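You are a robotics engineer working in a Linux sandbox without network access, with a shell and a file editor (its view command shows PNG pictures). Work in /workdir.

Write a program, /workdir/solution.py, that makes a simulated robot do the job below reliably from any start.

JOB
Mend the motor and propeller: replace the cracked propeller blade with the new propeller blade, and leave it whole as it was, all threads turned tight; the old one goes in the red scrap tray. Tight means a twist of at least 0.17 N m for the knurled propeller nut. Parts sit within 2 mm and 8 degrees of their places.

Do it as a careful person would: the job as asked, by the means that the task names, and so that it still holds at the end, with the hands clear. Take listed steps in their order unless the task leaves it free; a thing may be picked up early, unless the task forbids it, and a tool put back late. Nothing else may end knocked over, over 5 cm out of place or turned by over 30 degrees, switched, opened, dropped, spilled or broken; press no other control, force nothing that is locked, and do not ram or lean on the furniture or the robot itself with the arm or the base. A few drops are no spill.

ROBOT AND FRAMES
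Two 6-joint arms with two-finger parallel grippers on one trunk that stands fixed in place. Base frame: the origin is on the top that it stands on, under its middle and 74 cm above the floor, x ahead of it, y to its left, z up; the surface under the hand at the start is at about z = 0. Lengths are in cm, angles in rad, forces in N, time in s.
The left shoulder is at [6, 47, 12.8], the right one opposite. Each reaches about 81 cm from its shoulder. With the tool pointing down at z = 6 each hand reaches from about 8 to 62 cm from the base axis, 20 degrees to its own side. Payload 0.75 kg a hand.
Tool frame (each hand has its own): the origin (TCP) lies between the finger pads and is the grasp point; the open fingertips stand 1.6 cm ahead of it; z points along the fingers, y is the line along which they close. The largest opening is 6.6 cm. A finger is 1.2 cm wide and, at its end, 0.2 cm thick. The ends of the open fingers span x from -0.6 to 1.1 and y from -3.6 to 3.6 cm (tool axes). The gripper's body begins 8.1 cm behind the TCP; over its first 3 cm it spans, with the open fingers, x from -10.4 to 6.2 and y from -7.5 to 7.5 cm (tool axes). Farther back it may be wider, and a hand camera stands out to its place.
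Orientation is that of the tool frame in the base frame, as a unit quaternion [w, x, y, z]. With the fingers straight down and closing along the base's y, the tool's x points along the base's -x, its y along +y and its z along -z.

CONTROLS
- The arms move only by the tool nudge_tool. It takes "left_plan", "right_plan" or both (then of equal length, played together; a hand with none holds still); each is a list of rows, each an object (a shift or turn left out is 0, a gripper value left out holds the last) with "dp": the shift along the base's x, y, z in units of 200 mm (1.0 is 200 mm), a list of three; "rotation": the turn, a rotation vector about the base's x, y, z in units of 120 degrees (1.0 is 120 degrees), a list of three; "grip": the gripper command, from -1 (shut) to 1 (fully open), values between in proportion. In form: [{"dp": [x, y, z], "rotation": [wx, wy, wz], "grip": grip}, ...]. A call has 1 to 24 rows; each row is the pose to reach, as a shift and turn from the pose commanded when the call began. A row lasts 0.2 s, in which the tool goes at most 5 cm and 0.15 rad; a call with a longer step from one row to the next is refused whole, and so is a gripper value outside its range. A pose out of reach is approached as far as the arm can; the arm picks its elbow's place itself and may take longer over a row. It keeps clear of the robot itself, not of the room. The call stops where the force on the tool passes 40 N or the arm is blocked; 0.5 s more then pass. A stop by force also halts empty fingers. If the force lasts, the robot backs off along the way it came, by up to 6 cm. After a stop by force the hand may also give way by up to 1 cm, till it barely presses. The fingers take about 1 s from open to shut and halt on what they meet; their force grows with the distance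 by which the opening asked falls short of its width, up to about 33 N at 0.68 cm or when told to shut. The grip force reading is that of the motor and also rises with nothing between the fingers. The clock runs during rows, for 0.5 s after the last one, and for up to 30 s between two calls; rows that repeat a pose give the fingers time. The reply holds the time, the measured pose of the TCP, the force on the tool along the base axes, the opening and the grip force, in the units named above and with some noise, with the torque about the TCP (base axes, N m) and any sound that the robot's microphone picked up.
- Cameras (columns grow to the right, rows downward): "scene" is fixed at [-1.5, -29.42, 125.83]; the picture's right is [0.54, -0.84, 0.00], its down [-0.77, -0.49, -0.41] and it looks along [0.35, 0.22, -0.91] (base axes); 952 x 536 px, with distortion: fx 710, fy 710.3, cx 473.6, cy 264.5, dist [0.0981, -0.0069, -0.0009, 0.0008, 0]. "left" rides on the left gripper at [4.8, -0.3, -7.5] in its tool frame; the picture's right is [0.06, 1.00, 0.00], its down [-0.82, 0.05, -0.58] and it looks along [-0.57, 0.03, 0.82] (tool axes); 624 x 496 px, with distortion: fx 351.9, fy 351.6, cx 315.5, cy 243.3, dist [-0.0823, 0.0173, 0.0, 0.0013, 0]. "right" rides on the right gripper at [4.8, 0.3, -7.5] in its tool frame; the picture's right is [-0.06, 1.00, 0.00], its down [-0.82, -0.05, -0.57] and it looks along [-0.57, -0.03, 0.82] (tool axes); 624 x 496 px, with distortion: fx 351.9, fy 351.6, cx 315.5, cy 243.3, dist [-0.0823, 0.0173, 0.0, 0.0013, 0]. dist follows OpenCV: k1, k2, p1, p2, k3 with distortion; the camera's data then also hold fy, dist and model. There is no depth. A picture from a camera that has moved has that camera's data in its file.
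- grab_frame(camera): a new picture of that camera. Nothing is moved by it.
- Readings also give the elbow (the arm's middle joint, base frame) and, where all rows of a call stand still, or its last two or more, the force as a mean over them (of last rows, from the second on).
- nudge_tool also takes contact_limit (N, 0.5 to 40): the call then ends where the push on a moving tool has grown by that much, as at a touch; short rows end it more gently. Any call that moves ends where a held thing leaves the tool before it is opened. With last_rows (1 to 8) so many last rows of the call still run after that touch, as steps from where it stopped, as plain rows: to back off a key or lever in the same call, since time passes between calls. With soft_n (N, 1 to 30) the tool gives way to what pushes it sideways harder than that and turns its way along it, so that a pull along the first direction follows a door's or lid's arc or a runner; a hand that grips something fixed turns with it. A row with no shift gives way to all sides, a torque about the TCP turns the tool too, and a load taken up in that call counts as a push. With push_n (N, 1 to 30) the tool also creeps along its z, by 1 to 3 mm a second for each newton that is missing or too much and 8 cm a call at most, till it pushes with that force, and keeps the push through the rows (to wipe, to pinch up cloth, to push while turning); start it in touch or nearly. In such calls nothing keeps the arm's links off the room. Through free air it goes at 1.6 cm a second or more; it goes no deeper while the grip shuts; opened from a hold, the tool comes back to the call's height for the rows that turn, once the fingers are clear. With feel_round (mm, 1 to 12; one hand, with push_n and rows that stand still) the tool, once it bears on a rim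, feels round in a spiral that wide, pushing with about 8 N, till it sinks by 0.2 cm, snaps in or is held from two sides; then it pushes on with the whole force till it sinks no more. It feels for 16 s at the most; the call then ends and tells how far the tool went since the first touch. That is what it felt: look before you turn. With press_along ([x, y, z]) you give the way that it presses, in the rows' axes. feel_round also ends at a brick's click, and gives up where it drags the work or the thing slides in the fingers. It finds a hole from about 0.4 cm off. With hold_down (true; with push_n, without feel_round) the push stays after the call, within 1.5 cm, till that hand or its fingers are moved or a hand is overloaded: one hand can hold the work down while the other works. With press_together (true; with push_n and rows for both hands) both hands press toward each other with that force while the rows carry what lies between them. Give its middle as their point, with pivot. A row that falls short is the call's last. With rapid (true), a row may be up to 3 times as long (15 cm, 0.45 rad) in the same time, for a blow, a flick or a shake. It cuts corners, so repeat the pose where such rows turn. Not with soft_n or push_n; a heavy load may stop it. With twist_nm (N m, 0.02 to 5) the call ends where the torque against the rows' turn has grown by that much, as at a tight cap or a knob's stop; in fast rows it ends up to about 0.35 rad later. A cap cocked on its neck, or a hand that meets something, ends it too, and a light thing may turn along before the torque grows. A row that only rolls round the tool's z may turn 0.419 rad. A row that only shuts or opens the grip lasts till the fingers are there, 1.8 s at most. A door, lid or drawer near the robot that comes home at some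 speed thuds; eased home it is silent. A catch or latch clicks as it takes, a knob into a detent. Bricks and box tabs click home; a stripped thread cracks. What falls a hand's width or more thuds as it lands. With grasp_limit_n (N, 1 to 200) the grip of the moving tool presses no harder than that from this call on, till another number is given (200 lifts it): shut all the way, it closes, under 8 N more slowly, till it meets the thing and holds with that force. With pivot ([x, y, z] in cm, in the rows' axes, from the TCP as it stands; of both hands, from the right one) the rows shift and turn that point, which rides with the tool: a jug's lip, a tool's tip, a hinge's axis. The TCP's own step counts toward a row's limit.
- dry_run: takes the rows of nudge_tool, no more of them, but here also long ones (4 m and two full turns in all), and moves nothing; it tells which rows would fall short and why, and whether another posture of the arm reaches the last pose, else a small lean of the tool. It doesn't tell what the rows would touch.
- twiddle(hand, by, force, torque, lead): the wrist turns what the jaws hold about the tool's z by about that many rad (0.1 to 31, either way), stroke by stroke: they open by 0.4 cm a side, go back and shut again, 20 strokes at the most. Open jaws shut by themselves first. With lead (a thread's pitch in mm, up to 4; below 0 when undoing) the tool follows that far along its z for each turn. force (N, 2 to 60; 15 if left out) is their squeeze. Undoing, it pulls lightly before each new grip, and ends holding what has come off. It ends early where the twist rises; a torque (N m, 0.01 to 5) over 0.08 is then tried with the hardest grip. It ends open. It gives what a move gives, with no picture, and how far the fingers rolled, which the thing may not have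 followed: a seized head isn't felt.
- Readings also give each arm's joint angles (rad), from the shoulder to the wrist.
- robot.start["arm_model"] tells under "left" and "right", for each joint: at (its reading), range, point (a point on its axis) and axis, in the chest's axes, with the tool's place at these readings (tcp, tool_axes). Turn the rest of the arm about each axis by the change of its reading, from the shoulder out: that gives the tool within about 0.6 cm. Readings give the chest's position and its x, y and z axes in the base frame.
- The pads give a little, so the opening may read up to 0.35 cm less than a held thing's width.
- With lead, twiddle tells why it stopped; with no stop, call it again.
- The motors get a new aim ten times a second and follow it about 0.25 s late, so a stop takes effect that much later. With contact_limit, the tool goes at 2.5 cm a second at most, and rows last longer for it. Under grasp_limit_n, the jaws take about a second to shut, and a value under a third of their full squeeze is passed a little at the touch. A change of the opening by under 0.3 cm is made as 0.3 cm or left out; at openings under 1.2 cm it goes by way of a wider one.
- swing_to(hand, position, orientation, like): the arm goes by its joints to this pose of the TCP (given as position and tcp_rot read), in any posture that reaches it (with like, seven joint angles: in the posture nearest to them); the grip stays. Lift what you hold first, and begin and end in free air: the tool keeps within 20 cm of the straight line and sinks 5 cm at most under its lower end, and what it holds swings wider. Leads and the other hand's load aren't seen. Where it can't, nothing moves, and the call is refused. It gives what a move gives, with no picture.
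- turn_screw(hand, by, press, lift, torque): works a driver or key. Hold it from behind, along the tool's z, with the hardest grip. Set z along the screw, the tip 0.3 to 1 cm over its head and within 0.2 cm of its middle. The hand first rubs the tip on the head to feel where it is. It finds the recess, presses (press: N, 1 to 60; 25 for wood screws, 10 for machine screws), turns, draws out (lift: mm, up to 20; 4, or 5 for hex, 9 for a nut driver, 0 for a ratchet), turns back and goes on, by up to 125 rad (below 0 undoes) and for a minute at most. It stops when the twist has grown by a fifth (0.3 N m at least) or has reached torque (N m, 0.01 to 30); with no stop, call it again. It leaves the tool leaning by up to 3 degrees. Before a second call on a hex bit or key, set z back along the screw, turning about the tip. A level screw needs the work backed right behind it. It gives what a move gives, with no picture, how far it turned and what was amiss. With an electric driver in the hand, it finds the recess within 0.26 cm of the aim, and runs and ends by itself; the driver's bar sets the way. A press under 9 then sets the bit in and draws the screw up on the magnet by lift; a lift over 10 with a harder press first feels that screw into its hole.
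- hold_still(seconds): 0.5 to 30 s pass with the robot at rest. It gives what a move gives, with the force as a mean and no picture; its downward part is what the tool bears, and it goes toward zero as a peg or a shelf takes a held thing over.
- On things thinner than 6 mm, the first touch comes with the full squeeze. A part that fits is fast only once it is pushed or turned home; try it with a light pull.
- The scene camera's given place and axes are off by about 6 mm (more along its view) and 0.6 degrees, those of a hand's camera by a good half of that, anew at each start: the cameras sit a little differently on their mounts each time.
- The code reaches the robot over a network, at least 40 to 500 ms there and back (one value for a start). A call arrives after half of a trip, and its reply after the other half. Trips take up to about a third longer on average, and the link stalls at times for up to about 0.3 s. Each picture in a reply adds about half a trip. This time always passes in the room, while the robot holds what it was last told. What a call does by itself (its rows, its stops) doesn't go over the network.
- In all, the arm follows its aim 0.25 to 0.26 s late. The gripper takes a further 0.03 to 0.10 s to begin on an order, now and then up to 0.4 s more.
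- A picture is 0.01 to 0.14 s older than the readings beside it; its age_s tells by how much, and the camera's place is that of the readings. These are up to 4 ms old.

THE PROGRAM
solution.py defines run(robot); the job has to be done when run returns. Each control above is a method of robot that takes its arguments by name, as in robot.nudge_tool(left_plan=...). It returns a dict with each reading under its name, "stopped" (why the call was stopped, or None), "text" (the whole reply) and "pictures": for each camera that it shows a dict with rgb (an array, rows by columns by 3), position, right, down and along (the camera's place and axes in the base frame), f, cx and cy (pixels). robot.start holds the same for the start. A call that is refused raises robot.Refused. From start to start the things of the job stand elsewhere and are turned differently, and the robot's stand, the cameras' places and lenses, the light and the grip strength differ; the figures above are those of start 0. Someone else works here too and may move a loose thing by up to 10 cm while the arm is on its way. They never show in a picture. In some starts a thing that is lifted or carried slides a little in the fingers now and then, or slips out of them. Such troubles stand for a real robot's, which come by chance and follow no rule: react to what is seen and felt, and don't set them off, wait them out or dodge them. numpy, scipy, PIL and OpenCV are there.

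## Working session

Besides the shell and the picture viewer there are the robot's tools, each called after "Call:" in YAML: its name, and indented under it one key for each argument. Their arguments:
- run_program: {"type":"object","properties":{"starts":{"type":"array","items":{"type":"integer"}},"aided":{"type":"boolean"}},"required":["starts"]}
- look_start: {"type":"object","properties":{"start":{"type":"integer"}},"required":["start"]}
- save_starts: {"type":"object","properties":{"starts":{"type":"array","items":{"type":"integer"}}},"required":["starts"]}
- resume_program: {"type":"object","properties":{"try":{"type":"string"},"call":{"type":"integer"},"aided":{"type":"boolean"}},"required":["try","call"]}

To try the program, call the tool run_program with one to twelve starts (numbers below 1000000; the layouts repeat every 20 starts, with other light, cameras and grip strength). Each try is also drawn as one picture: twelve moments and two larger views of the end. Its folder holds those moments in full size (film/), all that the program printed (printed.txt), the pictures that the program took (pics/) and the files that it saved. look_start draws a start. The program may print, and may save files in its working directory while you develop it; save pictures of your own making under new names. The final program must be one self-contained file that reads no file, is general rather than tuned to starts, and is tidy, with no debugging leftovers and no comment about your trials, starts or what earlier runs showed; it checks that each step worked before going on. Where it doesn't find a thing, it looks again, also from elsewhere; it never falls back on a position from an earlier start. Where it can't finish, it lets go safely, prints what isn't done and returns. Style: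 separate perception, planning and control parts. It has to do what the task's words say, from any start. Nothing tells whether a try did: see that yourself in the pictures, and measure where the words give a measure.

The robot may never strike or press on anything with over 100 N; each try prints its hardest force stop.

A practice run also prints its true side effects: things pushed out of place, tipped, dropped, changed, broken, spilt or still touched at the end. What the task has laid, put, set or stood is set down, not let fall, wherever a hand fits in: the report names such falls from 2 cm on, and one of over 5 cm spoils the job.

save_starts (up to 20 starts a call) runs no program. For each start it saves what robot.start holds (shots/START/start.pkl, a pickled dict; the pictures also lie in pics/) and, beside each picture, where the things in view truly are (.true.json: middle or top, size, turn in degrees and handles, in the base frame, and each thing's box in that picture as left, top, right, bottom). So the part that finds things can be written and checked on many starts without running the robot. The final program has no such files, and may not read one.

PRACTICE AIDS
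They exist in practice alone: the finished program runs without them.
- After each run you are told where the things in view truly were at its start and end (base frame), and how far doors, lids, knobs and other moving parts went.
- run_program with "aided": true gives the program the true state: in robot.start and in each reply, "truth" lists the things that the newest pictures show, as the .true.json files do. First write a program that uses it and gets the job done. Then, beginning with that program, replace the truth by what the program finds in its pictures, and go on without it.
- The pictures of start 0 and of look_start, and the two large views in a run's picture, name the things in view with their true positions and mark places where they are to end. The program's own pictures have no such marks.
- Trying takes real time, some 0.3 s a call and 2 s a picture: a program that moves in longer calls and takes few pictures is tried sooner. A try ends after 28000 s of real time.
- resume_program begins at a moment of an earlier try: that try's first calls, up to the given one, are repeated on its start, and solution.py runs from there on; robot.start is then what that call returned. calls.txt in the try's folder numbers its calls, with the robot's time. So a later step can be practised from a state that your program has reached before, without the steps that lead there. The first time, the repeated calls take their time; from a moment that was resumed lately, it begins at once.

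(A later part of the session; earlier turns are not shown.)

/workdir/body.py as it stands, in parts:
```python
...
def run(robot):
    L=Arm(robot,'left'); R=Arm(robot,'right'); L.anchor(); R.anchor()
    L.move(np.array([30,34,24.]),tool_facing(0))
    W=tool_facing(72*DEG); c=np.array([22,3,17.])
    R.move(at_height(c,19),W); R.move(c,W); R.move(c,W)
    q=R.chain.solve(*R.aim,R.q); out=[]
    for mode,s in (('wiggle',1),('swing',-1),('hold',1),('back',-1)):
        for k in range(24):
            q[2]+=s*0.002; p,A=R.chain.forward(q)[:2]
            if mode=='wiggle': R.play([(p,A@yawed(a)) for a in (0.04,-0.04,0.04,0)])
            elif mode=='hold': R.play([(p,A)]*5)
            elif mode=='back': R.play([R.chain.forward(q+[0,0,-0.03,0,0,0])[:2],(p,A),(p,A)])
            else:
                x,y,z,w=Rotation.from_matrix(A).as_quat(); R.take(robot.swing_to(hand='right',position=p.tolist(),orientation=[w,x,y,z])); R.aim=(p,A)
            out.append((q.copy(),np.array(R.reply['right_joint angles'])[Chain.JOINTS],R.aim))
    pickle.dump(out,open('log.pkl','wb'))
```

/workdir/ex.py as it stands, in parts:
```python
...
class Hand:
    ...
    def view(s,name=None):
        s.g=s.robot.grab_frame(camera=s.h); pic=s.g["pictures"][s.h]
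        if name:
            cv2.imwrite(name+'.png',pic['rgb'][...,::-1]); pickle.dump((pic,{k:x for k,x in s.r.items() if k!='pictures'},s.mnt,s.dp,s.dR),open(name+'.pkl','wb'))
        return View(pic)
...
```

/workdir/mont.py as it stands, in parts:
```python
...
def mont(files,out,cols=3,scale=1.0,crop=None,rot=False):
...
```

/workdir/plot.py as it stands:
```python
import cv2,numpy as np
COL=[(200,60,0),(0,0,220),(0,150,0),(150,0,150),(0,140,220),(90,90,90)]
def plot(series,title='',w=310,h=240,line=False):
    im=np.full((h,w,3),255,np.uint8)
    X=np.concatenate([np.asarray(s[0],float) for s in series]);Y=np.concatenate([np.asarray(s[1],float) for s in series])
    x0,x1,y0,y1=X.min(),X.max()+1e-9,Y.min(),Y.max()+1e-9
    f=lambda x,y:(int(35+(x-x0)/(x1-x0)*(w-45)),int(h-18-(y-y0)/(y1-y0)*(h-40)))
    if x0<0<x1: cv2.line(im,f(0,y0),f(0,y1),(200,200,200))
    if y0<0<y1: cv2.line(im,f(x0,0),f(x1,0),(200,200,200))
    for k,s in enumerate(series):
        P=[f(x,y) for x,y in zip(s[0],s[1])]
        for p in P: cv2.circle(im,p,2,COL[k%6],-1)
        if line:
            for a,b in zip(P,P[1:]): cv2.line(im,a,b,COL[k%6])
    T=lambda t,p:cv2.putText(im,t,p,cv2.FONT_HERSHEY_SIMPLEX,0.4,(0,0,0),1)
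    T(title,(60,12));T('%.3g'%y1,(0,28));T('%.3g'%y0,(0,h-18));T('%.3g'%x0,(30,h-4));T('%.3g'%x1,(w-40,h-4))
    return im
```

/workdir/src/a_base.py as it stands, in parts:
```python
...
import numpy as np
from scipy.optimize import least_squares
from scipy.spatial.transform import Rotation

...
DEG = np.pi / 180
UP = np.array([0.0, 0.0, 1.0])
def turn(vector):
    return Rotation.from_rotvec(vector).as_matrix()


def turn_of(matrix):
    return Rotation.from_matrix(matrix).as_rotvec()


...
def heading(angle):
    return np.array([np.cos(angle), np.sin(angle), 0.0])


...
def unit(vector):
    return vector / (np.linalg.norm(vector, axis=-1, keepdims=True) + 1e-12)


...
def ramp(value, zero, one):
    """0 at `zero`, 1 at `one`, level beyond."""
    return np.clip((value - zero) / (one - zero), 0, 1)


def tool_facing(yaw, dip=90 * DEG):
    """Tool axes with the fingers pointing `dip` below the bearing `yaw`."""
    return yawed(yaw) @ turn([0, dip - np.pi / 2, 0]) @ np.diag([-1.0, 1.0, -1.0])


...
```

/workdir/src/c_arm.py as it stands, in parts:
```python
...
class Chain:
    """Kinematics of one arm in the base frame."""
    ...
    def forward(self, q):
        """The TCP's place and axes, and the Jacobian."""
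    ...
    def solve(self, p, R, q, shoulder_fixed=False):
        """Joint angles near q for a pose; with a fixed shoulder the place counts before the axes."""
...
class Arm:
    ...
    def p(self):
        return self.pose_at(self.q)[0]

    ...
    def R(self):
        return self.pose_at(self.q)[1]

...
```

View /workdir/tmp/m.png

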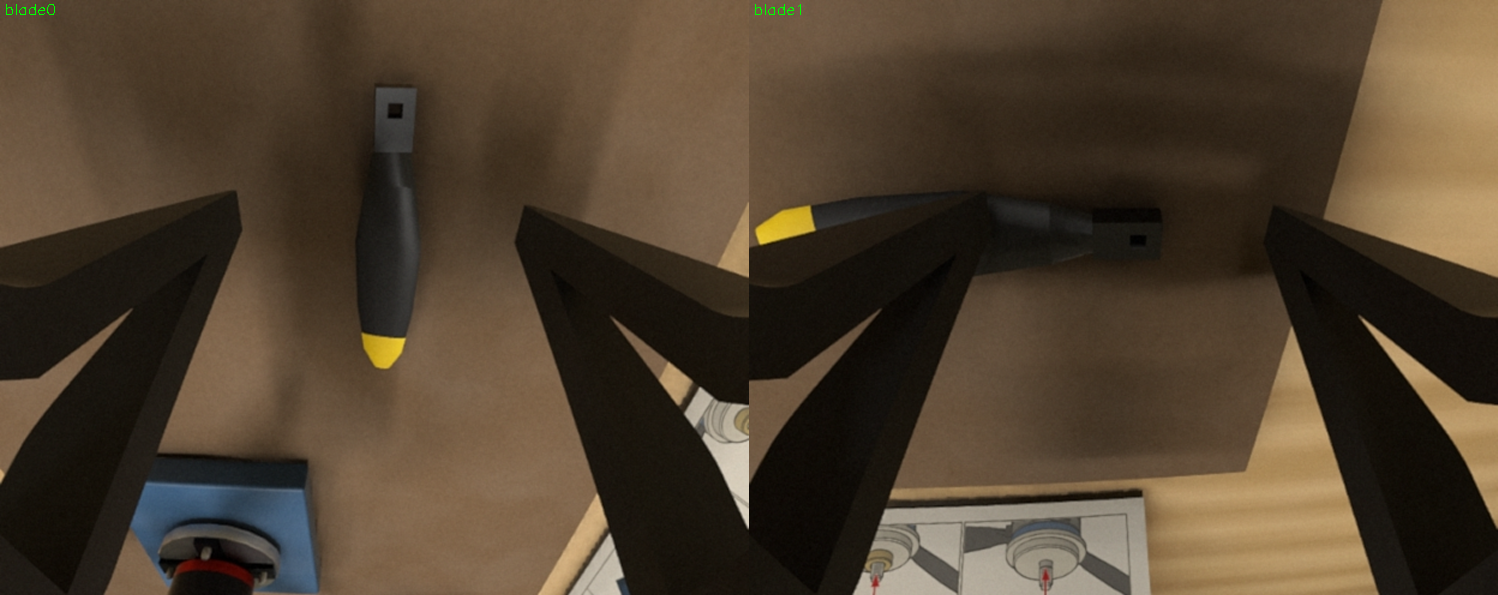

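```bash
cd /workdir; cat > src/b1_pic.py <<'E'
# ---------------------------------------------------------------------------
# Perception: pictures, colours and edges
# ---------------------------------------------------------------------------
class Picture:
    """A picture with its lens and the camera's axes R and place p."""

    def __init__(self, shot):
        self.rgb = shot['rgb'].astype(np.float32)
        self.focal = np.array([shot['f'], shot.get('fy', shot['f'])])
        self.centre = np.array([shot['cx'], shot['cy']])
        self.dist = np.array(shot.get('dist', np.zeros(5)), float)
        self.R = Rotation.from_matrix(np.array([shot['right'], shot['down'], shot['along']]).T).as_matrix()
        self.p = np.array(shot['position'], float)
        smooth = cv2.GaussianBlur(self.rgb, (0, 0), 0.8) + 2
        red, blue = np.log(smooth[..., 0] / smooth[..., 1]), np.log(smooth[..., 2] / smooth[..., 1])
        brown = (abs(red - 0.265) < 0.185) & (abs(blue + 0.275) < 0.175) & (abs(smooth.max(2) - 112) < 53)
        self.brown = np.median(smooth[brown], 0) if brown.sum() > 500 else np.array([120.0, 96.0, 72.0])

    def tone(self, colours):
        """Redness, blueness and lightness, all as log ratios to the board's brown."""
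        ratio = np.log((colours + 2) / self.brown)
        return np.array([ratio[..., 0] - ratio[..., 1], ratio[..., 2] - ratio[..., 1], ratio[..., 1]])

    def pixels(self, seen):
        """Pixels of points that are given in the camera's axes."""
        depth = np.maximum(seen[..., 2], 1e-3)
        x, y = seen[..., 0] / depth, seen[..., 1] / depth
        k1, k2, p1, p2, k3 = self.dist
        r2 = np.minimum(x * x + y * y, 2.0)
        gain = 1 + r2 * (k1 + r2 * (k2 + r2 * k3))
        return np.stack([x * gain + 2 * p1 * x * y + p2 * (r2 + 2 * x * x),
                         y * gain + 2 * p2 * x * y + p1 * (r2 + 2 * y * y)], -1) * self.focal + self.centre

    def project(self, points):
        return self.pixels((points - self.p) @ self.R)

    def shows(self, pixels, margin=2):
        return np.all((pixels > margin) & (pixels < np.array(self.rgb.shape[1::-1]) - 1 - margin), -1)

    def colours(self, pixels):
        pixels = pixels.astype(np.float32)
        return cv2.remap(self.rgb, pixels[..., 0], pixels[..., 1], cv2.INTER_LINEAR, borderMode=cv2.BORDER_REPLICATE)

    def plan_view(self, middle, half, cell):
        """A level square round `middle` as the picture shows it: its points, their tones and which are in view."""
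        steps = np.arange(-half, half + cell / 2, cell)
        points = middle + np.stack(np.meshgrid(steps, steps, [0.0]), -1)[:, :, 0]
        pixels = self.project(points)
        return points, self.tone(self.colours(pixels)), self.shows(pixels)

    def seek(self, pixels, normals, reach, test):
        """Along each outward normal, the distance to the edge that `test` likes best, and how much it does."""
        steps = np.arange(-np.ceil(reach) - 4, np.ceil(reach) + 5)
        line = pixels[:, None] + normals[:, None] * steps[:, None]
        beside = normals[:, None, ::-1] * [1, -1]
        profile = sum(self.colours(line + k * beside) for k in (-1, 0, 1)) / 3
        sums, at = np.cumsum(np.pad(profile, ((0, 0), (1, 0), (0, 0))), 1), np.arange(4, len(steps) - 4)
        inner, outer = (sums[:, at] - sums[:, at - 3]) / 3, (sums[:, at + 4] - sums[:, at + 1]) / 3
        liking = test(self.tone(inner), self.tone(outer)) * self.shows(line[:, at], 4)
        contrast = np.linalg.norm(np.log((inner + 10) / (outer + 10)), axis=2)
        best = np.argmax(liking * contrast ** 0.5 * (1 - 0.3 * (steps[at] / (reach + 1)) ** 2), 1)
        offset = steps[at][best]
        for _ in range(2):
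            near = self.colours(pixels[:, None] + normals[:, None] * (offset[:, None] + np.arange(-3.5, 3.6, 0.5))[..., None])
            inner, outer = near[:, :3].mean(1), near[:, -3:].mean(1)
            share = ((near[:, 3:-3].mean(1) - outer) * (inner - outer)).sum(1) / (((inner - outer) ** 2).sum(1) + 1e-3)
            offset = offset + np.clip((share - 0.5) * 4.5, -1.5, 1.5)
        return offset, liking[np.arange(len(pixels)), best]


def is_board(tone):
    return ramp(np.hypot(tone[0], tone[1]), 0.22, 0.14) * ramp(tone[2], 0.6, 0.45) * ramp(tone[2], -0.9, -0.65)


def is_blue(tone):
    return ramp(tone[1] - tone[0], 0.5, 0.75)


def is_orange(tone):
    return ramp(tone[0], 0.35, 0.55) * ramp(tone[1], 0.1, -0.05)


def is_red(tone):
    return ramp(tone[0], 0.5, 0.8) * ramp(tone[1], -0.05, 0.1)


def is_yellow(tone):
    return ramp(tone[1], -0.35, -0.55) * ramp(tone[0], 0.25, 0.1) * ramp(tone[2], 0.0, 0.25)


def edge_of(colour):
    return lambda inner, outer: colour(inner) * (1 - colour(outer))


def any_edge(inner, outer):
    return ramp(np.linalg.norm(inner - outer, axis=0), 0.04, 0.2)


def board_edge(inner, outer):
    return is_board(inner) * ramp(outer[2] - inner[2], 0.15, 0.28) * ramp(np.hypot(*(outer - inner)[:2]), 0.2, 0.13)


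def stand_edge(inner, outer):
    return is_blue(inner) * is_board(outer)


def finger_edge(inner, outer):
    return ramp(inner[2], -0.35, -0.6) * ramp(outer[2] - inner[2], 0.25, 0.5)


def along(corners, spacing, spare=0.0):
    """Points and directions along a line of corners that runs anticlockwise as the camera sees it."""
    corners = np.asarray(corners, float)
    sides = np.diff(corners, axis=0)
    ends = np.r_[0, np.cumsum(np.linalg.norm(sides, axis=1))]
    at = np.arange(spacing / 2, ends[-1], spacing)
    side = np.searchsorted(ends, at, 'right') - 1
    keep = (at - ends[side] >= spare) & (ends[side + 1] - at >= spare)
    return (corners[side] + unit(sides)[side] * (at - ends[side])[:, None])[keep], unit(sides)[side][keep]


def oblong(length, width, z, x=0.0):
    return np.array([[x + i * length / 2, j * width / 2, z] for i, j in ((-1, -1), (1, -1), (1, 1), (-1, 1), (-1, -1))])


def circle(radius, z, count=48):
    angles = np.linspace(0, 2 * np.pi, count + 1)
    return np.c_[radius * np.cos(angles), radius * np.sin(angles), np.full(count + 1, z)]


def silhouette(profile, eye, spacing):
    """The outline of a convex turned body, given as (radius, z) pairs, as it looks from `eye`."""
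    cloud = np.vstack([circle(radius, z, 72)[:-1] for radius, z in profile])
    ahead = unit(cloud.mean(0) - eye)
    right = unit(np.cross(ahead, [0.6, 0.8, 0.01]) if abs(ahead[2]) > 0.7 else np.cross(ahead, UP))
    flat = (cloud - eye) @ np.array([right, np.cross(right, ahead)]).T / ((cloud - eye) @ ahead)[:, None]
    hull = cv2.convexHull(flat.astype(np.float32), returnPoints=False)[:, 0]
    return along(cloud[np.r_[hull, hull[0]]], spacing)


def fit_outline(picture, outline, camera, unknowns, reaches):
    """Lays a model's outline on the picture's edges.

    camera(x) is the camera's place and axes in the model's frame, with x in standard deviations from what is
    expected; outline(eye) lists the edges as (points, directions, test).
    Returns x, its covariance and, for each edge, the share of its points in view that agree with the picture.
    """
    x, spread = np.zeros(unknowns), np.eye(unknowns)
    for reach in reaches:
        eye, axes = camera(x)
        found, counts = [], []
        for index, (points, directions, test) in enumerate(outline(eye)):
            seen = (points - eye) @ axes
            pixels = picture.pixels(seen)
            normals = unit(picture.pixels(seen + 1e-3 * directions @ axes) - pixels)[:, ::-1] * [-1, 1]
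            use = (seen[:, 2] > 2) & picture.shows(pixels, 4 - reach / 2)
            counts.append(use.sum())
            if use.any():
                offset, liking = picture.seek(pixels[use], normals[use], reach, test)
                edge = pixels[use] + normals[use] * offset[:, None]
                found.append(np.c_[points[use], edge, normals[use], np.full(len(edge), index)][liking > 0.3])
        found = np.vstack(found + [np.zeros((0, 8))])
        if len(found) < 8:
            return np.zeros(unknowns), np.eye(unknowns), np.zeros(len(counts))

        def misfit(x):
            eye, axes = camera(x)
            return ((picture.pixels((found[:, :3] - eye) @ axes) - found[:, 3:5]) * found[:, 5:7]).sum(1)

        scale = reach / 6
        for _ in range(5):
            error = misfit(x)
            slope = np.array([misfit(x + 1e-3 * step) - error for step in np.eye(unknowns)]).T / 1e-3
            weight = 1 / (1 + (error / scale) ** 2) / (2 * scale) ** 2
            spread = np.linalg.inv(slope.T @ (weight[:, None] * slope) + np.eye(unknowns))
            x = x - spread @ (slope.T @ (weight * error) + x)
    agreeing = np.bincount(found[abs(misfit(x)) < 1.0, 7].astype(int), minlength=len(counts))
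    return x, spread, agreeing / np.maximum(counts, 1)


E
cat > src/b2_rig.py <<'E'
# ---------------------------------------------------------------------------
# Perception: the hand cameras and the rig
# ---------------------------------------------------------------------------
def given_mount(side):
    """The hand camera's place and axes in the tool frame as the robot gives them."""
    sign = 1 if side == 'left' else -1
    ahead = unit(np.array([-0.574, 0.035 * sign, 0.818]))
    right = unit(np.cross(np.cross(ahead, [0.06 * sign, 0.998, 0.0]), ahead))
    return np.array([4.8, -0.3 * sign, -7.5]), np.array([right, np.cross(ahead, right), ahead]).T


def find_mount(picture, side, width):
    """The camera's true seat on the hand, from the outline of the open fingers."""
    edges = []
    for sign in (1, -1):
        points, directions = along(FINGER * [1, sign, 1] + [0, sign * width / 2, 0], 0.15, 0.2)
        use = points[:, 2] > np.where(points[:, 0] > 0.5, -0.9, -2.1)
        edges.append((points[use], -sign * directions[use], finger_edge))
    place, axes = given_mount(side)
    camera = lambda x: (place + 0.3 * x[:3], turn(0.25 * DEG * x[3:]) @ axes)
    x, _, agreeing = fit_outline(picture, lambda eye: edges, camera, 6, (35, 20, 8, 4, 3))
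    return camera(x) if agreeing.min() > 0.5 else None


def rig_outline(eye):
    points, directions = along(oblong(9.72, 11.72, 3.17), 0.2, 0.5)
    far = ((eye - points) * np.cross(directions, UP)).sum(1) < -0.3
    return [(*along(oblong(33.92, 56.0, BOARD_TOP, 4.0), 0.7, 0.5), board_edge), (points[far], directions[far], stand_edge)]


E
cat >> src/a_base.py <<'E'
E
python3 - <<'E'
s=open('/workdir/src/a_base.py').read()
s=s.replace("from scipy.optimize import least_squares\n","")
open('/workdir/src/a_base.py','w').write(s)
E
cat > src/a_dims.py <<'E'
# ---------------------------------------------------------------------------
# Dimensions
# ---------------------------------------------------------------------------
FINGER = np.array([[-1.574, 0.403, -2.5], [-0.101, -0.017, 1.472], [0.875, 0.032, 1.602], [1.551, 1.775, -2.0]])
BOARD_TOP = 1.2


E
cat > dv.py <<'E'
import sys,glob,pickle,json,os
os.chdir('/workdir')
for _f in sorted(glob.glob('src/[a-z]*.py')): exec(compile(open(_f).read(),_f,'exec'))
from mont import mont
from plot import plot
np.set_printoptions(suppress=True,linewidth=220,precision=2)
def draw(pic,edges,cam=None,im=None,col=(0,255,0),k=1):
    im=cv2.resize(pic.rgb[...,::-1].astype(np.uint8),None,fx=k,fy=k,interpolation=cv2.INTER_CUBIC) if im is None else im
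    eye,ax=cam or (pic.p,pic.R)
    for e in edges:
        for u in pic.pixels((e[0]-eye)@ax):
            if np.all(np.abs(u)<5000): cv2.circle(im,tuple(np.round(((u+0.5)*k-0.5)*16).astype(int)),12,col,-1,cv2.LINE_AA,4)
    return im
E
cat > tmp/t1.py <<'E'
exec(open('/workdir/dv.py').read())
import time
M=[]
for s in range(20):
    st=pickle.load(open(f'shots/{s}/start.pkl','rb'))
    o=[]
    for side in ('left','right'):
        t=time.time();p=Picture(st['pictures'][side]); m=find_mount(p,side,st[side+'_gripper_width']); g=given_mount(side)
        o.append((m[0]-g[0],np.degrees(turn_of(m[1]@g[1].T))) if m else None)
    print(s,*o[0],*o[1],round(time.time()-t,2))
E
python3 tmp/t1.py
```

```text
0 [-0.2  -0.02 -0.04] [-0.25 -0.1   0.29] [-0.04 -0.24  0.07] [0.17 0.09 0.03] 0.05
1 [ 0.17 -0.4  -0.98] [-0.01  0.08 -0.03] [ 0.1  -0.12  0.58] [ 0.08 -0.1  -0.13] 0.05
2 [-0.13 -0.17  0.39] [-0.08 -0.09  0.08] [ 0.11  0.36 -0.57] [ 0.04 -0.11 -0.18] 0.05
3 [-0.23 -0.31  0.25] [-0.04  0.07 -0.15] [-0.18 -0.15 -0.28] [-0.16  0.02  0.13] 0.05
4 [ 0.05  0.44 -0.21] [-0.22 -0.04 -0.16] [-0.05 -0.21  0.38] [-0.05  0.02  0.42] 0.05
5 [-0.02  0.11 -0.18] [ 0.04 -0.08 -0.17] [-0.54  0.06  0.57] [ 0.18 -0.03  0.2 ] 0.06
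6 [ 0.34 -0.23 -0.22] [-0.16  0.14 -0.06] [ 0.44  0.19 -0.28] [ 0.11 -0.08  0.11] 0.05
7 [-0.26  0.21  0.54] [ 0.01 -0.05 -0.21] [-0.42  0.26  0.26] [0.2  0.01 0.05] 0.05
8 [ 0.25  0.18 -0.35] [-0.14 -0.08  0.01] [ 0.03  0.55 -0.04] [-0.1  -0.05  0.3 ] 0.04
9 [-0.47  0.24  0.55] [-0.21  0.13 -0.28] [0.13 0.4  0.19] [ 0.08  0.08 -0.02] 0.04
10 [-0.41  0.26  0.17] [ 0.02 -0.11 -0.36] [ 0.47 -0.11 -0.25] [ 0.23  0.13 -0.  ] 0.05
11 [ 0.13  0.38 -0.48] [-0.08 -0.03 -0.11] [ 0.5  -0.07 -0.28] [-0.14  0.02  0.18] 0.05
12 [ 0.27 -0.21  0.03] [-0.17  0.03  0.04] [ 0.08 -0.09 -0.05] [0.04 0.02 0.17] 0.05
13 [ 0.49 -0.1  -0.15] [-0.04  0.06 -0.13] [-0.29 -0.12  0.06] [ 0.02 -0.06  0.06] 0.06
14 [ 0.19  0.27 -0.5 ] [-0.25  0.03  0.32] [-0.    0.31  0.22] [-0.04  0.13  0.19] 0.06
15 [ 0.05 -0.16 -0.62] [ 0.01 -0.05 -0.04] [ 0.4  -0.04  0.1 ] [ 0.11 -0.17 -0.  ] 0.06
16 [-0.2   0.08  0.35] [-0.32  0.13  0.09] [-0.14  0.21  0.04] [ 0.1   0.01 -0.01] 0.05
17 [ 0.6  -0.18 -0.64] [-0.19 -0.11  0.18] [-0.13  0.02 -0.2 ] [ 0.13 -0.03 -0.17] 0.05
18 [ 0.01 -0.1   0.71] [ 0.19  0.01 -0.41] [-0.33  0.03  0.6 ] [-0.19  0.14  0.01] 0.05
19 [ 0.27 -0.27 -0.01] [-0.01 -0.04 -0.06] [ 0.13 -0.01 -0.59] [-0.04 -0.05  0.26] 0.05
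```

```bash
cd /workdir; cat >> dv.py <<'E'
def old(path,side):
    pic,rep,mnt,dp,dR=pickle.load(open(path,'rb')); P=Picture(pic); g=given_mount(side)
    Rr=P.R@g[1].T; pr=P.p-Rr@g[0]; Rt=dR@Rr
    P.R=Rt@mnt[0]; P.p=pr+dp+Rt@mnt[1]-[33,-1.5,0]; return P
def free(P,outline=None,reaches=(25,12,6,3,3),s=(0.5,0.03)):
    p0,R0=P.p.copy(),P.R.copy()
    cam=lambda x:(p0+s[0]*x[:3],turn(s[1]*x[3:])@R0)
    x,C,a=fit_outline(P,outline or rig_outline,cam,6,reaches); P.p,P.R=cam(x); return x,C,a
E
cat > tmp/t2.py <<'E'
exec(open('/workdir/dv.py').read())
from scipy.optimize import least_squares
ims=[];Ps=[]
for f,s in (('007_start0/r0','right'),('008_start0/r0','right'),('008_start0/l0','left'),('008_start0/l1','left'),('007_start0/l0','left'),('007_start0/lu6','left')):
    P=old('runs/'+f+'.pkl',s); x,C,a=free(P); print(f,P.p,x,np.sqrt(np.diag(C))[:3]*0.5,a); Ps.append(P)
    zs=np.array([10.9,11.5,12.2,13,13.8,14.5,15.1,15.5,15.8]); prof=[(2.5*np.sqrt(max(1-((z-10.9)/4.9)**2,0.001)),z) for z in zs]
    im=draw(P,rig_outline(P.p)); draw(P,[silhouette(prof,P.p,0.3),silhouette([(2.1,4.6),(2.1,7.7)],P.p,0.3)],im=im,col=(255,255,0)); ims.append(im)
mont(ims,'tmp/m.png',3,1.0,crop=(100,0,560,400))
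E
python3 tmp/t2.py
```

```text
007_start0/r0 [-3.97 -6.39 29.15] [-1.07  1.95 -0.86 -0.86 -2.07 -1.01] [0.05 0.04 0.04] [0.69 0.41]
008_start0/r0 [-3.94 -6.36 29.06] [-1.05  1.88 -0.82 -0.85 -2.07 -1.02] [0.05 0.04 0.04] [0.62 0.4 ]
008_start0/l0 [-6.33 11.35 27.57] [ 1.13 -0.33 -0.24  1.9  -1.05 -0.34] [0.07 0.05 0.05] [0.58 0.28]
008_start0/l1 [-10.23  16.97  19.32] [-0.26 -0.42 -0.17  0.09  0.18 -0.87] [0.05 0.06 0.05] [0.56 0.65]
007_start0/l0 [-10.45  17.8   15.92] [ 0.45 -0.55 -0.53  1.79 -1.09 -1.42] [0.06 0.06 0.05] [0.55 0.59]
007_start0/lu6 [-10.36  17.71  15.93] [ 0.6  -0.73 -0.39  1.92 -0.99 -1.47] [0.06 0.05 0.05] [0.6  0.64]
```

View /workdir/tmp/m.png

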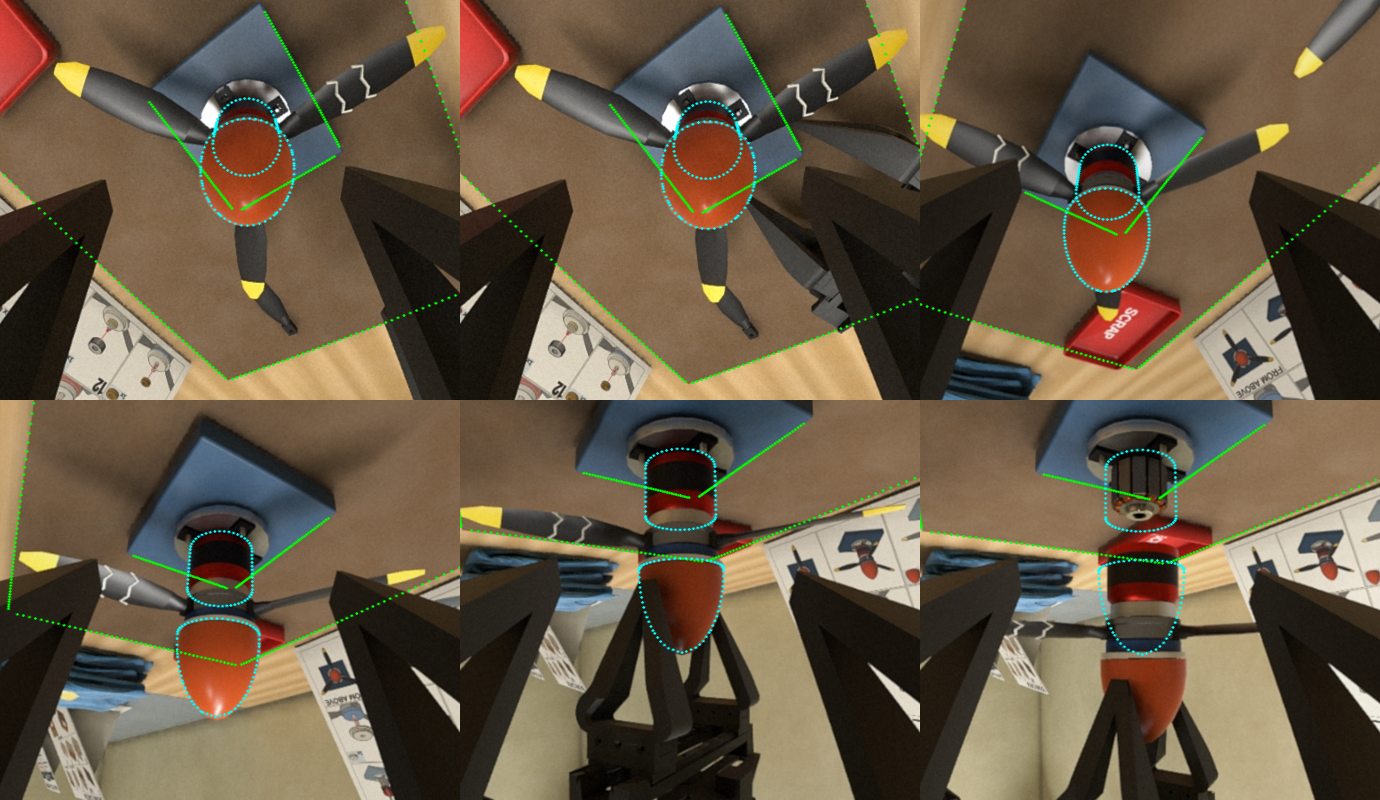

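```bash
cd /workdir; cat > tmp/t3.py <<'E'
exec(open('/workdir/dv.py').read())
from scipy.optimize import minimize
Ps=[]
for f,s in (('007_start0/r0','right'),('008_start0/r0','right'),('008_start0/l0','left'),('008_start0/l1','left')):
    P=old('runs/'+f+'.pkl',s); free(P); Ps.append(P)
def prof(a):
    u=np.r_[0,0.15,0.3,0.45,0.6,0.72,0.83,0.92,0.98,1]; return list(zip(a[0]*(1-u**a[2])**a[3]+1e-3,10.9+u*a[1]))
def res(a,P,c=(0,0,0)):
    pts,d=silhouette(prof(a),P.p-c,0.15); pts=pts+c; uv=P.project(pts); n=unit(P.project(pts+1e-3*d)-uv)[:,::-1]*[-1,1]
    o,l=P.seek(uv,n,5,edge_of(is_orange)); return o[l>0.5],pts[l>0.5]
def cost(a): return sum(np.mean(np.log1p((res(a,P,np.r_[a[4:6],0])[0]/0.4)**2)) for P in Ps)
r=minimize(cost,[2.5,4.9,2,0.55,0.01,0.01],method='Nelder-Mead',options=dict(maxfev=500,initial_simplex=np.array([2.5,4.9,2,0.55,0.01,0.01])+np.vstack([np.zeros(6),np.diag([.05,.1,.2,.05,.05,.05])])))
print(r.x.round(3),r.fun,np.round(prof(r.x),2).tolist())
for P in Ps:
    o,pts=res(r.x,P,np.r_[r.x[4:6],0]); print(len(o),np.percentile(o,[10,50,90]))
E
python3 tmp/t3.py
```

```text
[ 2.46  4.91  2.37  0.56  0.04 -0.02] 5.0589709695445 [[2.47, 10.9], [2.45, 11.64], [2.39, 12.37], [2.25, 13.11], [2.02, 13.85], [1.75, 14.44], [1.38, 14.98], [0.94, 15.42], [0.44, 15.71], [0.0, 15.81]]
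141 [-1.28  0.13  0.84]
141 [-1.33  0.26  0.98]
147 [-1.12 -0.09  0.47]
132 [-1.71 -0.65  1.02]
```

```bash
cd /workdir; cat > tmp/t3.py <<'E'
exec(open('/workdir/dv.py').read())
ims=[]
def prof(a):
    u=np.r_[0,0.15,0.3,0.45,0.6,0.72,0.83,0.92,0.98,1]; return list(zip(a[0]*(1-u**a[2])**a[3]+1e-3,10.9+u*a[1]))
for f,s in (('007_start0/r0','right'),('008_start0/l0','left'),('008_start0/l1','left')):
    P=old('runs/'+f+'.pkl',s); free(P)
    e=silhouette(prof([2.46,4.91,2.37,0.56]),P.p,0.4); im=draw(P,[e],k=3); c=(P.project(np.array([0,0,12.]))*3).astype(int)
    ims.append(im[c[1]-240:c[1]+240,c[0]-200:c[0]+200])
mont(ims,'tmp/m.png',3)
E
python3 tmp/t3.py
```

```text
(no output)
```

View /workdir/tmp/m.png

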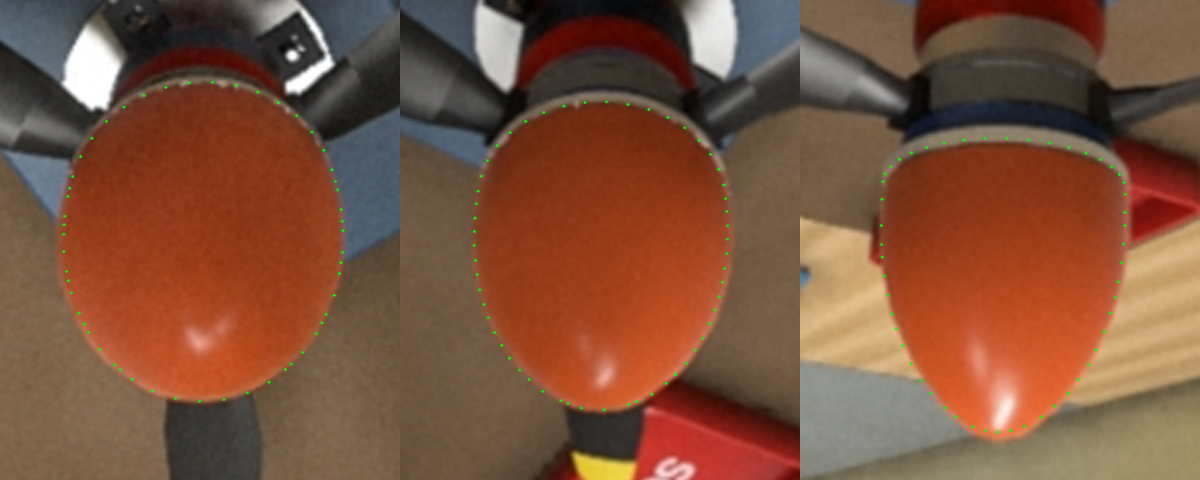

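```bash
cd /workdir; cat > tmp/t3.py <<'E'
exec(open('/workdir/dv.py').read())
from scipy.optimize import least_squares
Ps=[]
for f,s in (('007_start0/r0','right'),('008_start0/r0','right'),('008_start0/l0','left'),('008_start0/l1','left')):
    P=old('runs/'+f+'.pkl',s); free(P); Ps.append(P)
H=np.array([0,0.8,1.6,2.4,3.1,3.7,4.2,4.6,4.85,5.0])
r=2.5*(1-(H/5)**2.2)**0.62+0.02; c=np.zeros((4,3))
for it in range(6):
    A=[];b=[]
    for k,P in enumerate(Ps):
        cc=c[k]+[0,0,10.85]
        pts,d=silhouette(list(zip(r,H)),P.p-cc,0.12); uv=P.project(pts+cc); n=unit(P.project(pts+cc+1e-3*d)-uv)[:,::-1]*[-1,1]
        o,l=P.seek(uv,n,4,lambda a,b:is_orange(a)*any_edge(a,b))
        for p,u,nn,oo,ll in zip(pts,uv,n,o,l):
            if ll<0.5: continue
            g=np.array([(P.project(p+cc+1e-3*e)-u)@nn/1e-3 for e in np.eye(3)]); row=np.zeros(10+12)
            row[:10]=[np.interp(p[2],H,e) for e in np.eye(10)]; row[:10]*=g@unit(p*[1,1,0]); row[10+3*k:13+3*k]=g; A.append(row); b.append(oo)
    A=np.array(A);b=np.array(b); w=1/(1+(b/0.7)**2)
    Pr=np.r_[np.full(10,1/0.1**2),np.full(12,1/0.02**2)]
    dx=np.linalg.solve(A.T@(w[:,None]*A)+np.diag(Pr),A.T@(w*b)-Pr*np.r_[np.zeros(10),c.ravel()]); r=np.maximum(r+dx[:10],0.01); c+=dx[10:].reshape(4,3)
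print(r.round(2),c,np.percentile(b,[10,50,90]))
E
python3 tmp/t3.py
```

```text
[2.41 2.47 2.42 2.23 1.94 1.65 1.26 0.93 0.61 0.05] [[ 0.02 -0.02  0.02]
 [ 0.03 -0.01  0.02]
 [ 0.04  0.    0.  ]
 [ 0.03 -0.03  0.04]] [-1.   -0.05  0.7 ]
```

```bash
cd /workdir; sed -n '/^def run/,$p' runs/008_start0/solution.py | cut -c1-260; cat runs/008_start0/calls.txt | head -12 | cut -c1-200
```

```text
def run(robot):
    c=np.array([33,-1.5])
    H={h:Hand(robot,h,calib(View(robot.start['pictures'][h]),h)) for h in ('left','right')}
    L,R=H['left'],H['right']
    L.cR=R.cR=DOWN
    a=D(120); u=np.array([np.cos(a),np.sin(a),0]); C=np.r_[c,0]
    W=Rz(D(60))@DOWN; off=-W[:,0]*0.35
    L.go(C+u*8+[0,0,22],side_R(a-np.pi,D(80))); L.locate(c,'l0')
    L.go(C+u*12+[0,0,16],side_R(a-np.pi,D(55))); L.locate(c,'l1',reaches=(25,12,6,3,3))
    L.go(C+u*14+[0,0,12],side_R(a-np.pi,D(35))); L.locate(c,'l2',reaches=(18,12,6,3,3))
    S=side_R(a-np.pi,D(12))
    L.go(C+u*14+[0,0,9],S); L.fine(C+u*14+[0,0,8.5],S); L.locate(c,'l3',reaches=(12,6,3,3),sig=(0.3,0.03))
    L.rel(C+u*7+[0,0,7.3]-L.p,width=5.6,step=2); L.fine(C+u*6+[0,0,7.2],S); L.show('pre'); L.view('l4')
    R.go(C+[-1,-3,22],W); R.locate(c,'r0')
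    L.fine(C+u*3+[0,0,7.1],S,n=2); L.view('l5'); L.fine(C+u*1.1+[0,0,7.0],S); L.show('at'); L.view('l6')
    L.rel(width=0,hold=2); L.show('grip'); L.view('l7'); R.view('r1')
    R.go(C+off+[0,0,19.5],W); R.fine(C+off+[0,0,19],W); R.locate(c,'r2')
    R.rel([0,0,15-R.p[2]],step=1.5); R.fine(C+off+[0,0,13.0],W); R.show('down')
    R.rel(width=0,hold=2); R.show('grip'); R.view('r3'); L.view('l8')
    for k in range(7):
        R.rel([0,0,1.0],step=0.4); R.show('up%d'%k); L.r=R.r; L.show()
    R.view('r4'); L.view('l9')
    pickle.dump({h:(H[h].mnt,H[h].dp,H[h].dR,H[h].cp,H[h].cR) for h in H},open('state.pkl','wb'))
1 2.5 s nudge_tool
2 2.5 s grab_frame
3 4.0 s nudge_tool
4 4.0 s grab_frame
5 5.3 s nudge_tool
6 5.4 s grab_frame
7 6.3 s nudge_tool
8 7.0 s nudge_tool
9 7.8 s nudge_tool
10 9.6 s nudge_tool
11 10.7 s nudge_tool
12 10.8 s grab_frame
```

```bash
cd /workdir; cat > tmp/t4.py <<'E'
exec(open('/workdir/dv.py').read())
st=pickle.load(open('shots/0/start.pkl','rb'))
for k in range(8):
    pic,rep,*_=pickle.load(open(f'runs/008_start0/l{k}.pkl','rb')); print(k,rep['left_position'],np.array(rep['left_joint angles'])[Chain.JOINTS],rep['left_elbow'])
ch=Chain(st,'left'); print(ch.home,ch.range.tolist())
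for c in ([33,-1.5,0],[33,-6.5,0]):
  for b in (120,):
    for d,z,dip in ((7,20,80),(7,17,60),(8,14,40),(8,11,25),(8,8,12),(6.5,7,12),(1.3,6.6,12)):
        p=np.array(c)+heading(b*DEG)*d+z*UP; R=tool_facing((b-180)*DEG,dip*DEG)
        q=ch.solve(p,R,np.array([ch.home[0],0,1,0,1.5 if dip>45 else -1,0])); print(c,d,z,dip,q,np.abs(ch.forward(q)[0]-p).max().round(2))
E
python3 tmp/t4.py
```

```text
0 [29.2, 5.41, 20.88] [1.06 0.32 1.21 0.   1.48 0.02] [13.29, 33.87, 39.41]
1 [26.44, 8.73, 15.98] [ 1.07 -0.07  2.    0.06  0.59  0.01] [7.89, 43.51, 43.1]
2 [25.78, 10.52, 13.04] [ 1.08 -0.14  2.34 -0.13  0.05  0.21] [6.8, 45.41, 43.32]
3 [25.59, 10.78, 8.88] [ 1.13  0.19  2.61  0.13 -1.03 -0.01] [11.01, 36.5, 41.1]
4 [30.68, 4.05, 7.59] [ 1.09  0.39  2.3   0.12 -0.95 -0.04] [13.9, 31.91, 38.19]
5 [31.99, 1.4, 7.48] [ 1.09  0.45  2.19  0.11 -0.9  -0.04] [14.61, 30.71, 37.2]
6 [33.2, -0.23, 7.37] [ 1.08  0.49  2.11  0.13 -0.85 -0.05] [15.08, 29.91, 36.52]
7 [33.49, -0.06, 7.39] [ 1.08  0.49  2.11  0.12 -0.85 -0.04] [15.2, 30.0, 36.49]
[0.91 0.36 0.96 0.   1.83 0.91] [[-3.05433, 3.05433], [-1.81514, 1.22173], [0.03491, 3.10669], [-3.05433, 3.05433], [-1.8326, 2.19911], [-3.05433, 3.05433]]
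[33, -1.5, 0] 7 20 80 [ 1.07  0.32  1.25 -0.    1.4   0.02] 0.0
[33, -1.5, 0] 7 17 60 [ 1.07  0.12  1.71 -0.02  0.79  0.03] 0.0
[33, -1.5, 0] 8 14 40 [ 1.07  0.02  2.1  -0.14  0.15  0.16] 0.0
[33, -1.5, 0] 8 11 25 [ 1.08  0.12  2.3   0.07 -0.41 -0.05] 0.0
[33, -1.5, 0] 8 8 12 [ 1.08  0.33  2.38  0.04 -0.92 -0.02] 0.0
[33, -1.5, 0] 6.5 7 12 [ 1.08  0.39  2.32  0.04 -0.93 -0.02] 0.0
[33, -1.5, 0] 1.3 6.6 12 [ 1.07  0.49  2.12  0.03 -0.82 -0.02] 0.0
[33, -6.5, 0] 7 20 80 [ 1.12  0.5   0.95 -0.01  1.51  0.07] 0.0
[33, -6.5, 0] 7 17 60 [ 1.13  0.26  1.51 -0.05  0.85  0.1 ] 0.0
[33, -6.5, 0] 8 14 40 [ 1.14  0.15  1.93  2.78 -0.2  -2.73] 0.0
[33, -6.5, 0] 8 11 25 [ 1.15  0.23  2.13  0.26 -0.36 -0.2 ] 0.0
[33, -6.5, 0] 8 8 12 [ 1.15  0.4   2.21  0.14 -0.83 -0.07] 0.0
[33, -6.5, 0] 6.5 7 12 [ 1.15  0.46  2.15  0.13 -0.83 -0.07] 0.0
[33, -6.5, 0] 1.3 6.6 12 [ 1.13  0.57  1.93  0.13 -0.72 -0.08] 0.0
```

```bash
cd /workdir; python3 - <<'E'
import pickle
r=pickle.load(open('runs/002_start0/blade0.pkl','rb')); print(list(r)); print(r['text'][:300]); print({k:v for k,v in list(r['pictures'].values())[0].items() if k!='rgb'})
r=pickle.load(open('runs/008_start0/r3.pkl','rb'))[1]; print(list(r)); print(r['text'][:1200]); print(r.get('truth'))
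E
tail -5 runs/011_start0/calls.txt; head -3 runs/011_start0/calls.txt; tail -12 runs/011_start0/printed.txt | cut -c1-220
```

```text
['stopped', 'text', 'taken', 'truth', 'pictures']
taken
{'position': array([40.67, 23.41, 14.36]), 'right': array([ 0.9976,  0.0659, -0.0209]), 'down': array([ 0.0657, -0.8083,  0.585 ]), 'along': array([ 0.0217, -0.585 , -0.8107]), 'f': 351.9, 'cx': 315.5, 'cy': 243.3, 'fy': 351.6, 'dist': array([-0.0823,  0.0173,  0.    ,  0.0013,  0.    ]), 'model': 'radial', 'age_s': 0.035}
['stopped', 'text', 't', 'left_position', 'left_tcp_rot', 'left_ft_force', 'left_mean force', 'left_moment', 'left_gripper_width', 'left_grasp_force', 'left_joint angles', 'left_elbow', 'right_position', 'right_tcp_rot', 'right_ft_force', 'right_mean force', 'right_moment', 'right_gripper_width', 'right_grasp_force', 'right_joint angles', 'right_elbow', "right joints allow a turn about the tool's z of", 'chest position', 'chest axes', 'truth']
t: 37.5
left_position: [33.52, -0.1, 7.39]
left_tcp_rot: [0.564, 0.353, 0.679, -0.31]
left_ft_force: [2.1, 2.2, 1.7]
left_mean force: [1.22, 3.23, 1.58]
left_moment: [0.19, 0.11, 0.02]
left_gripper_width: 4.09
left_grasp_force: 32.1
left_joint angles: [1.077, 0.49, 0.0, 2.107, 0.127, -0.855, -0.044]
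left_elbow: [15.2, 29.9, 36.49]
right_position: [33.24, -1.86, 13.56]
right_tcp_rot: [-0.019, -0.515, 0.857, 0.03]
right_ft_force: [0.7, 3.6, -0.9]
right_mean force: [3.01, 5.44, 0.3]
right_moment: [0.03, 0.03, -0.02]
right_gripper_width: 4.9
right_grasp_force: 32.7
right_joint angles: [1.002, 0.649, 0.0, 0.909, 0.07, 1.592, -0.08]
right_elbow: [18.3, -27.69, 33.11]
right joints allow a turn about the tool's z of: [3.142, -2.967]
chest position: [0.0, -0.03, 12.81]
chest axes: [[1.0, 0.0, 0.0], [0.0, 1.0, 0.0], [0.0, 0.0, 1.0]]
[{'name': 'black cross mount', 'centre': [33.0, -1.5, 4.8], 'size': [6.2, 6.2, 1.5], 'yaw': -90.0, 'tilt': 0, 'foot_top_z': [4.0, 5.5]}, {'name': 'copper wound stator', 'centre': [33.0, -1.6, 5.6], 'size': [3.4, 3.4, 2.6], 'yaw': -90.0, 'tilt': 0, 'foot_top_z': [4.3, 6.9]}, {'name': 'red motor bell', 'centre': [32.9, -1.7, 8.8], 'size': [4.2, 4.2, 8.3], 'yaw': -86.0, 'tilt': 1, 'foot_top_z': [4.6, 13.0]}, {'name': 'silver drive collar', 'centre': [32.9, -1.6, 8.2], 'size': [3.8, 3.8, 0.9], 'yaw': -86.0, 'tilt': 1, 'foot_top_z': [7.7, 8.7]}, {'name': 'grey propeller hub', 'centre': [32.9, -1.7, 9.2], 'size': [4.4, 4.4, 1.2], 'yaw': -176.0, 'tilt': 1, 'foot_top_z': [8.6, 9.9]}, {'name': 'propeller blade', 'centre': [41.5, 16.4, 1.5], 'size': [10.8, 2.2, 0.8], 'yaw': -90.0, 'tilt': 5, 'foot_top_z': [0.8, 2.2]}, {'name': 'propeller blade', 'centre': [36.3, -6.7, 9.3], 'size': [10.8, 2.2, 0.8], 'yaw': -56.0, 'tilt': 2, 'foot_top_z': [8.7, 9.8]}, {'name': 'propeller blade', 'centre': [35.8, 3.7, 9.4], 'size': [10.8, 2.2, 0.8], 'yaw': 61.0, 'tilt': 1, 'foot_top_z': [8.9, 9.8]}, {'name': 'blue hub plate', 'centre': [33.0, -1.7, 10.2], 'size': [4.4, 4.4, 0.7], 'yaw': -86.0, 'tilt': 1, 'foot_top_z': [9.8, 10.6]}, {'name': 'white spinner back plate', 'centre':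 [33.0, -1.7, 11.0], 'size': [5.0, 5.0, 0.9], 'yaw': -86.0, 'tilt': 1, 'foot_top_z': [10.5, 11.5]}, {'name': 'orange spinner', 'centre': [33.0, -1.7, 13.4], 'size': [5.0, 5.0, 5.0], 'yaw': -86.0, 'tilt': 1, 'foot_top_z': [10.8, 15.9]}, {'name': 'cracked propeller blade', 'centre': [26.9, -2.3, 9.4], 'size': [10.8, 2.2, 0.8], 'yaw': -174.0, 'tilt': 1, 'foot_top_z': [9.0, 9.8]}, {'name': 'motor stand', 'centre': [33.0, -1.5, 3.0], 'size': [12.0, 10.0, 3.6], 'yaw': -90.0, 'tilt': 0, 'foot_top_z': [1.2, 4.8]}, {'name': 'motor building board', 'centre': [37.0, -1.5, 0.6], 'size': [56.0, 34.0, 1.2], 'yaw': -90.0, 'tilt': 0, 'foot_top_z': [0.0, 1.2]}, {'name': 'red scrap tray', 'centre': [45.5, -20.5, 2.3], 'size': [14.5, 8.5, 2.2], 'yaw': -90.0, 'tilt': 0, 'foot_top_z': [1.2, 3.4]}, {'name': 'motor leaflet', 'centre': [66.6, 1.0, 13.3], 'size': [42.0, 19.3, 26.5], 'yaw': -89.0, 'tilt': 0, 'foot_top_z': [0.0, 26.5]}]
137 152.4 s nudge_tool
138 152.5 s grab_frame
139 153.5 s nudge_tool
140 156.7 s nudge_tool
141 157.5 s nudge_tool
1 2.5 s nudge_tool
2 2.5 s grab_frame
3 4.0 s nudge_tool
pre r t114 p [33.   -1.72 13.94] lag [ 0.08 -0.09  1.7 ] tilt [-0.04 -0.21] F [6.4, 11.9, 2.5] M [-0.12, 0.02, 0.04] w 3.84 0.0 
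tw r t118 p [33.1  -1.76 14.37] lag [-0.02 -0.05  1.27] tilt [ 1.57 -2.12] F [5.5, 9.5, 4.7] M [-0.02, -0.02, -0.02] w 2.35 33.0 
   T knurled propeller nut [33.0, -2.0, 13.1] [2.5, 2.5, 1.1] 103.0 3 [12.5, 13.8]
pre r t125 p [32.94 -1.66 14.06] lag [ 0.02 -0.1   1.72] tilt [ 0.12 -0.22] F [6.5, 11.8, 2.2] M [-0.11, 0.03, -0.02] w 3.85 0.1 
tw r t129 p [33.14 -1.61 14.42] lag [-0.18 -0.15  1.36] tilt [ 1.66 -2.  ] F [7.0, 10.7, 0.7] M [0.11, 0.01, -0.03] w 2.35 32.6 
   T knurled propeller nut [32.9, -1.9, 13.3] [2.5, 2.5, 1.1] 44.0 2 [12.7, 13.9]
pre r t136 p [32.87 -1.63 14.16] lag [ 0.19 -0.12  1.69] tilt [-0.04  0.11] F [7.2, 11.1, 2.6] M [-0.15, 0.03, 0.01] w 3.75 0.0 
tw r t141 p [33.1  -1.65 14.52] lag [-0.04 -0.1   1.33] tilt [ 1.46 -1.69] F [4.0, 7.1, -2.5] M [0.23, -0.03, -0.05] w 2.35 32.8 
   T knurled propeller nut [32.9, -1.9, 13.4] [2.5, 2.5, 1.1] -16.0 2 [12.8, 14.0]
pre r t148 p [33.05 -1.76 14.22] lag [-0.21  0.07  1.85] tilt [ 0.21 -0.13] F [6.2, 8.4, 0.6] M [-0.06, 0.02, 0.01] w 3.85 0.1 
tw r t152 p [32.97 -1.67 14.73] lag [-0.13 -0.02  1.34] tilt [ 1.79 -2.08] F [7.9, 11.6, 4.3] M [0.02, 0.01, 0.0] w 2.35 33.2 
   T knurled propeller nut [32.9, -1.9, 13.6] [2.5, 2.5, 1.1] -76.0 2 [13.0, 14.2]
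```

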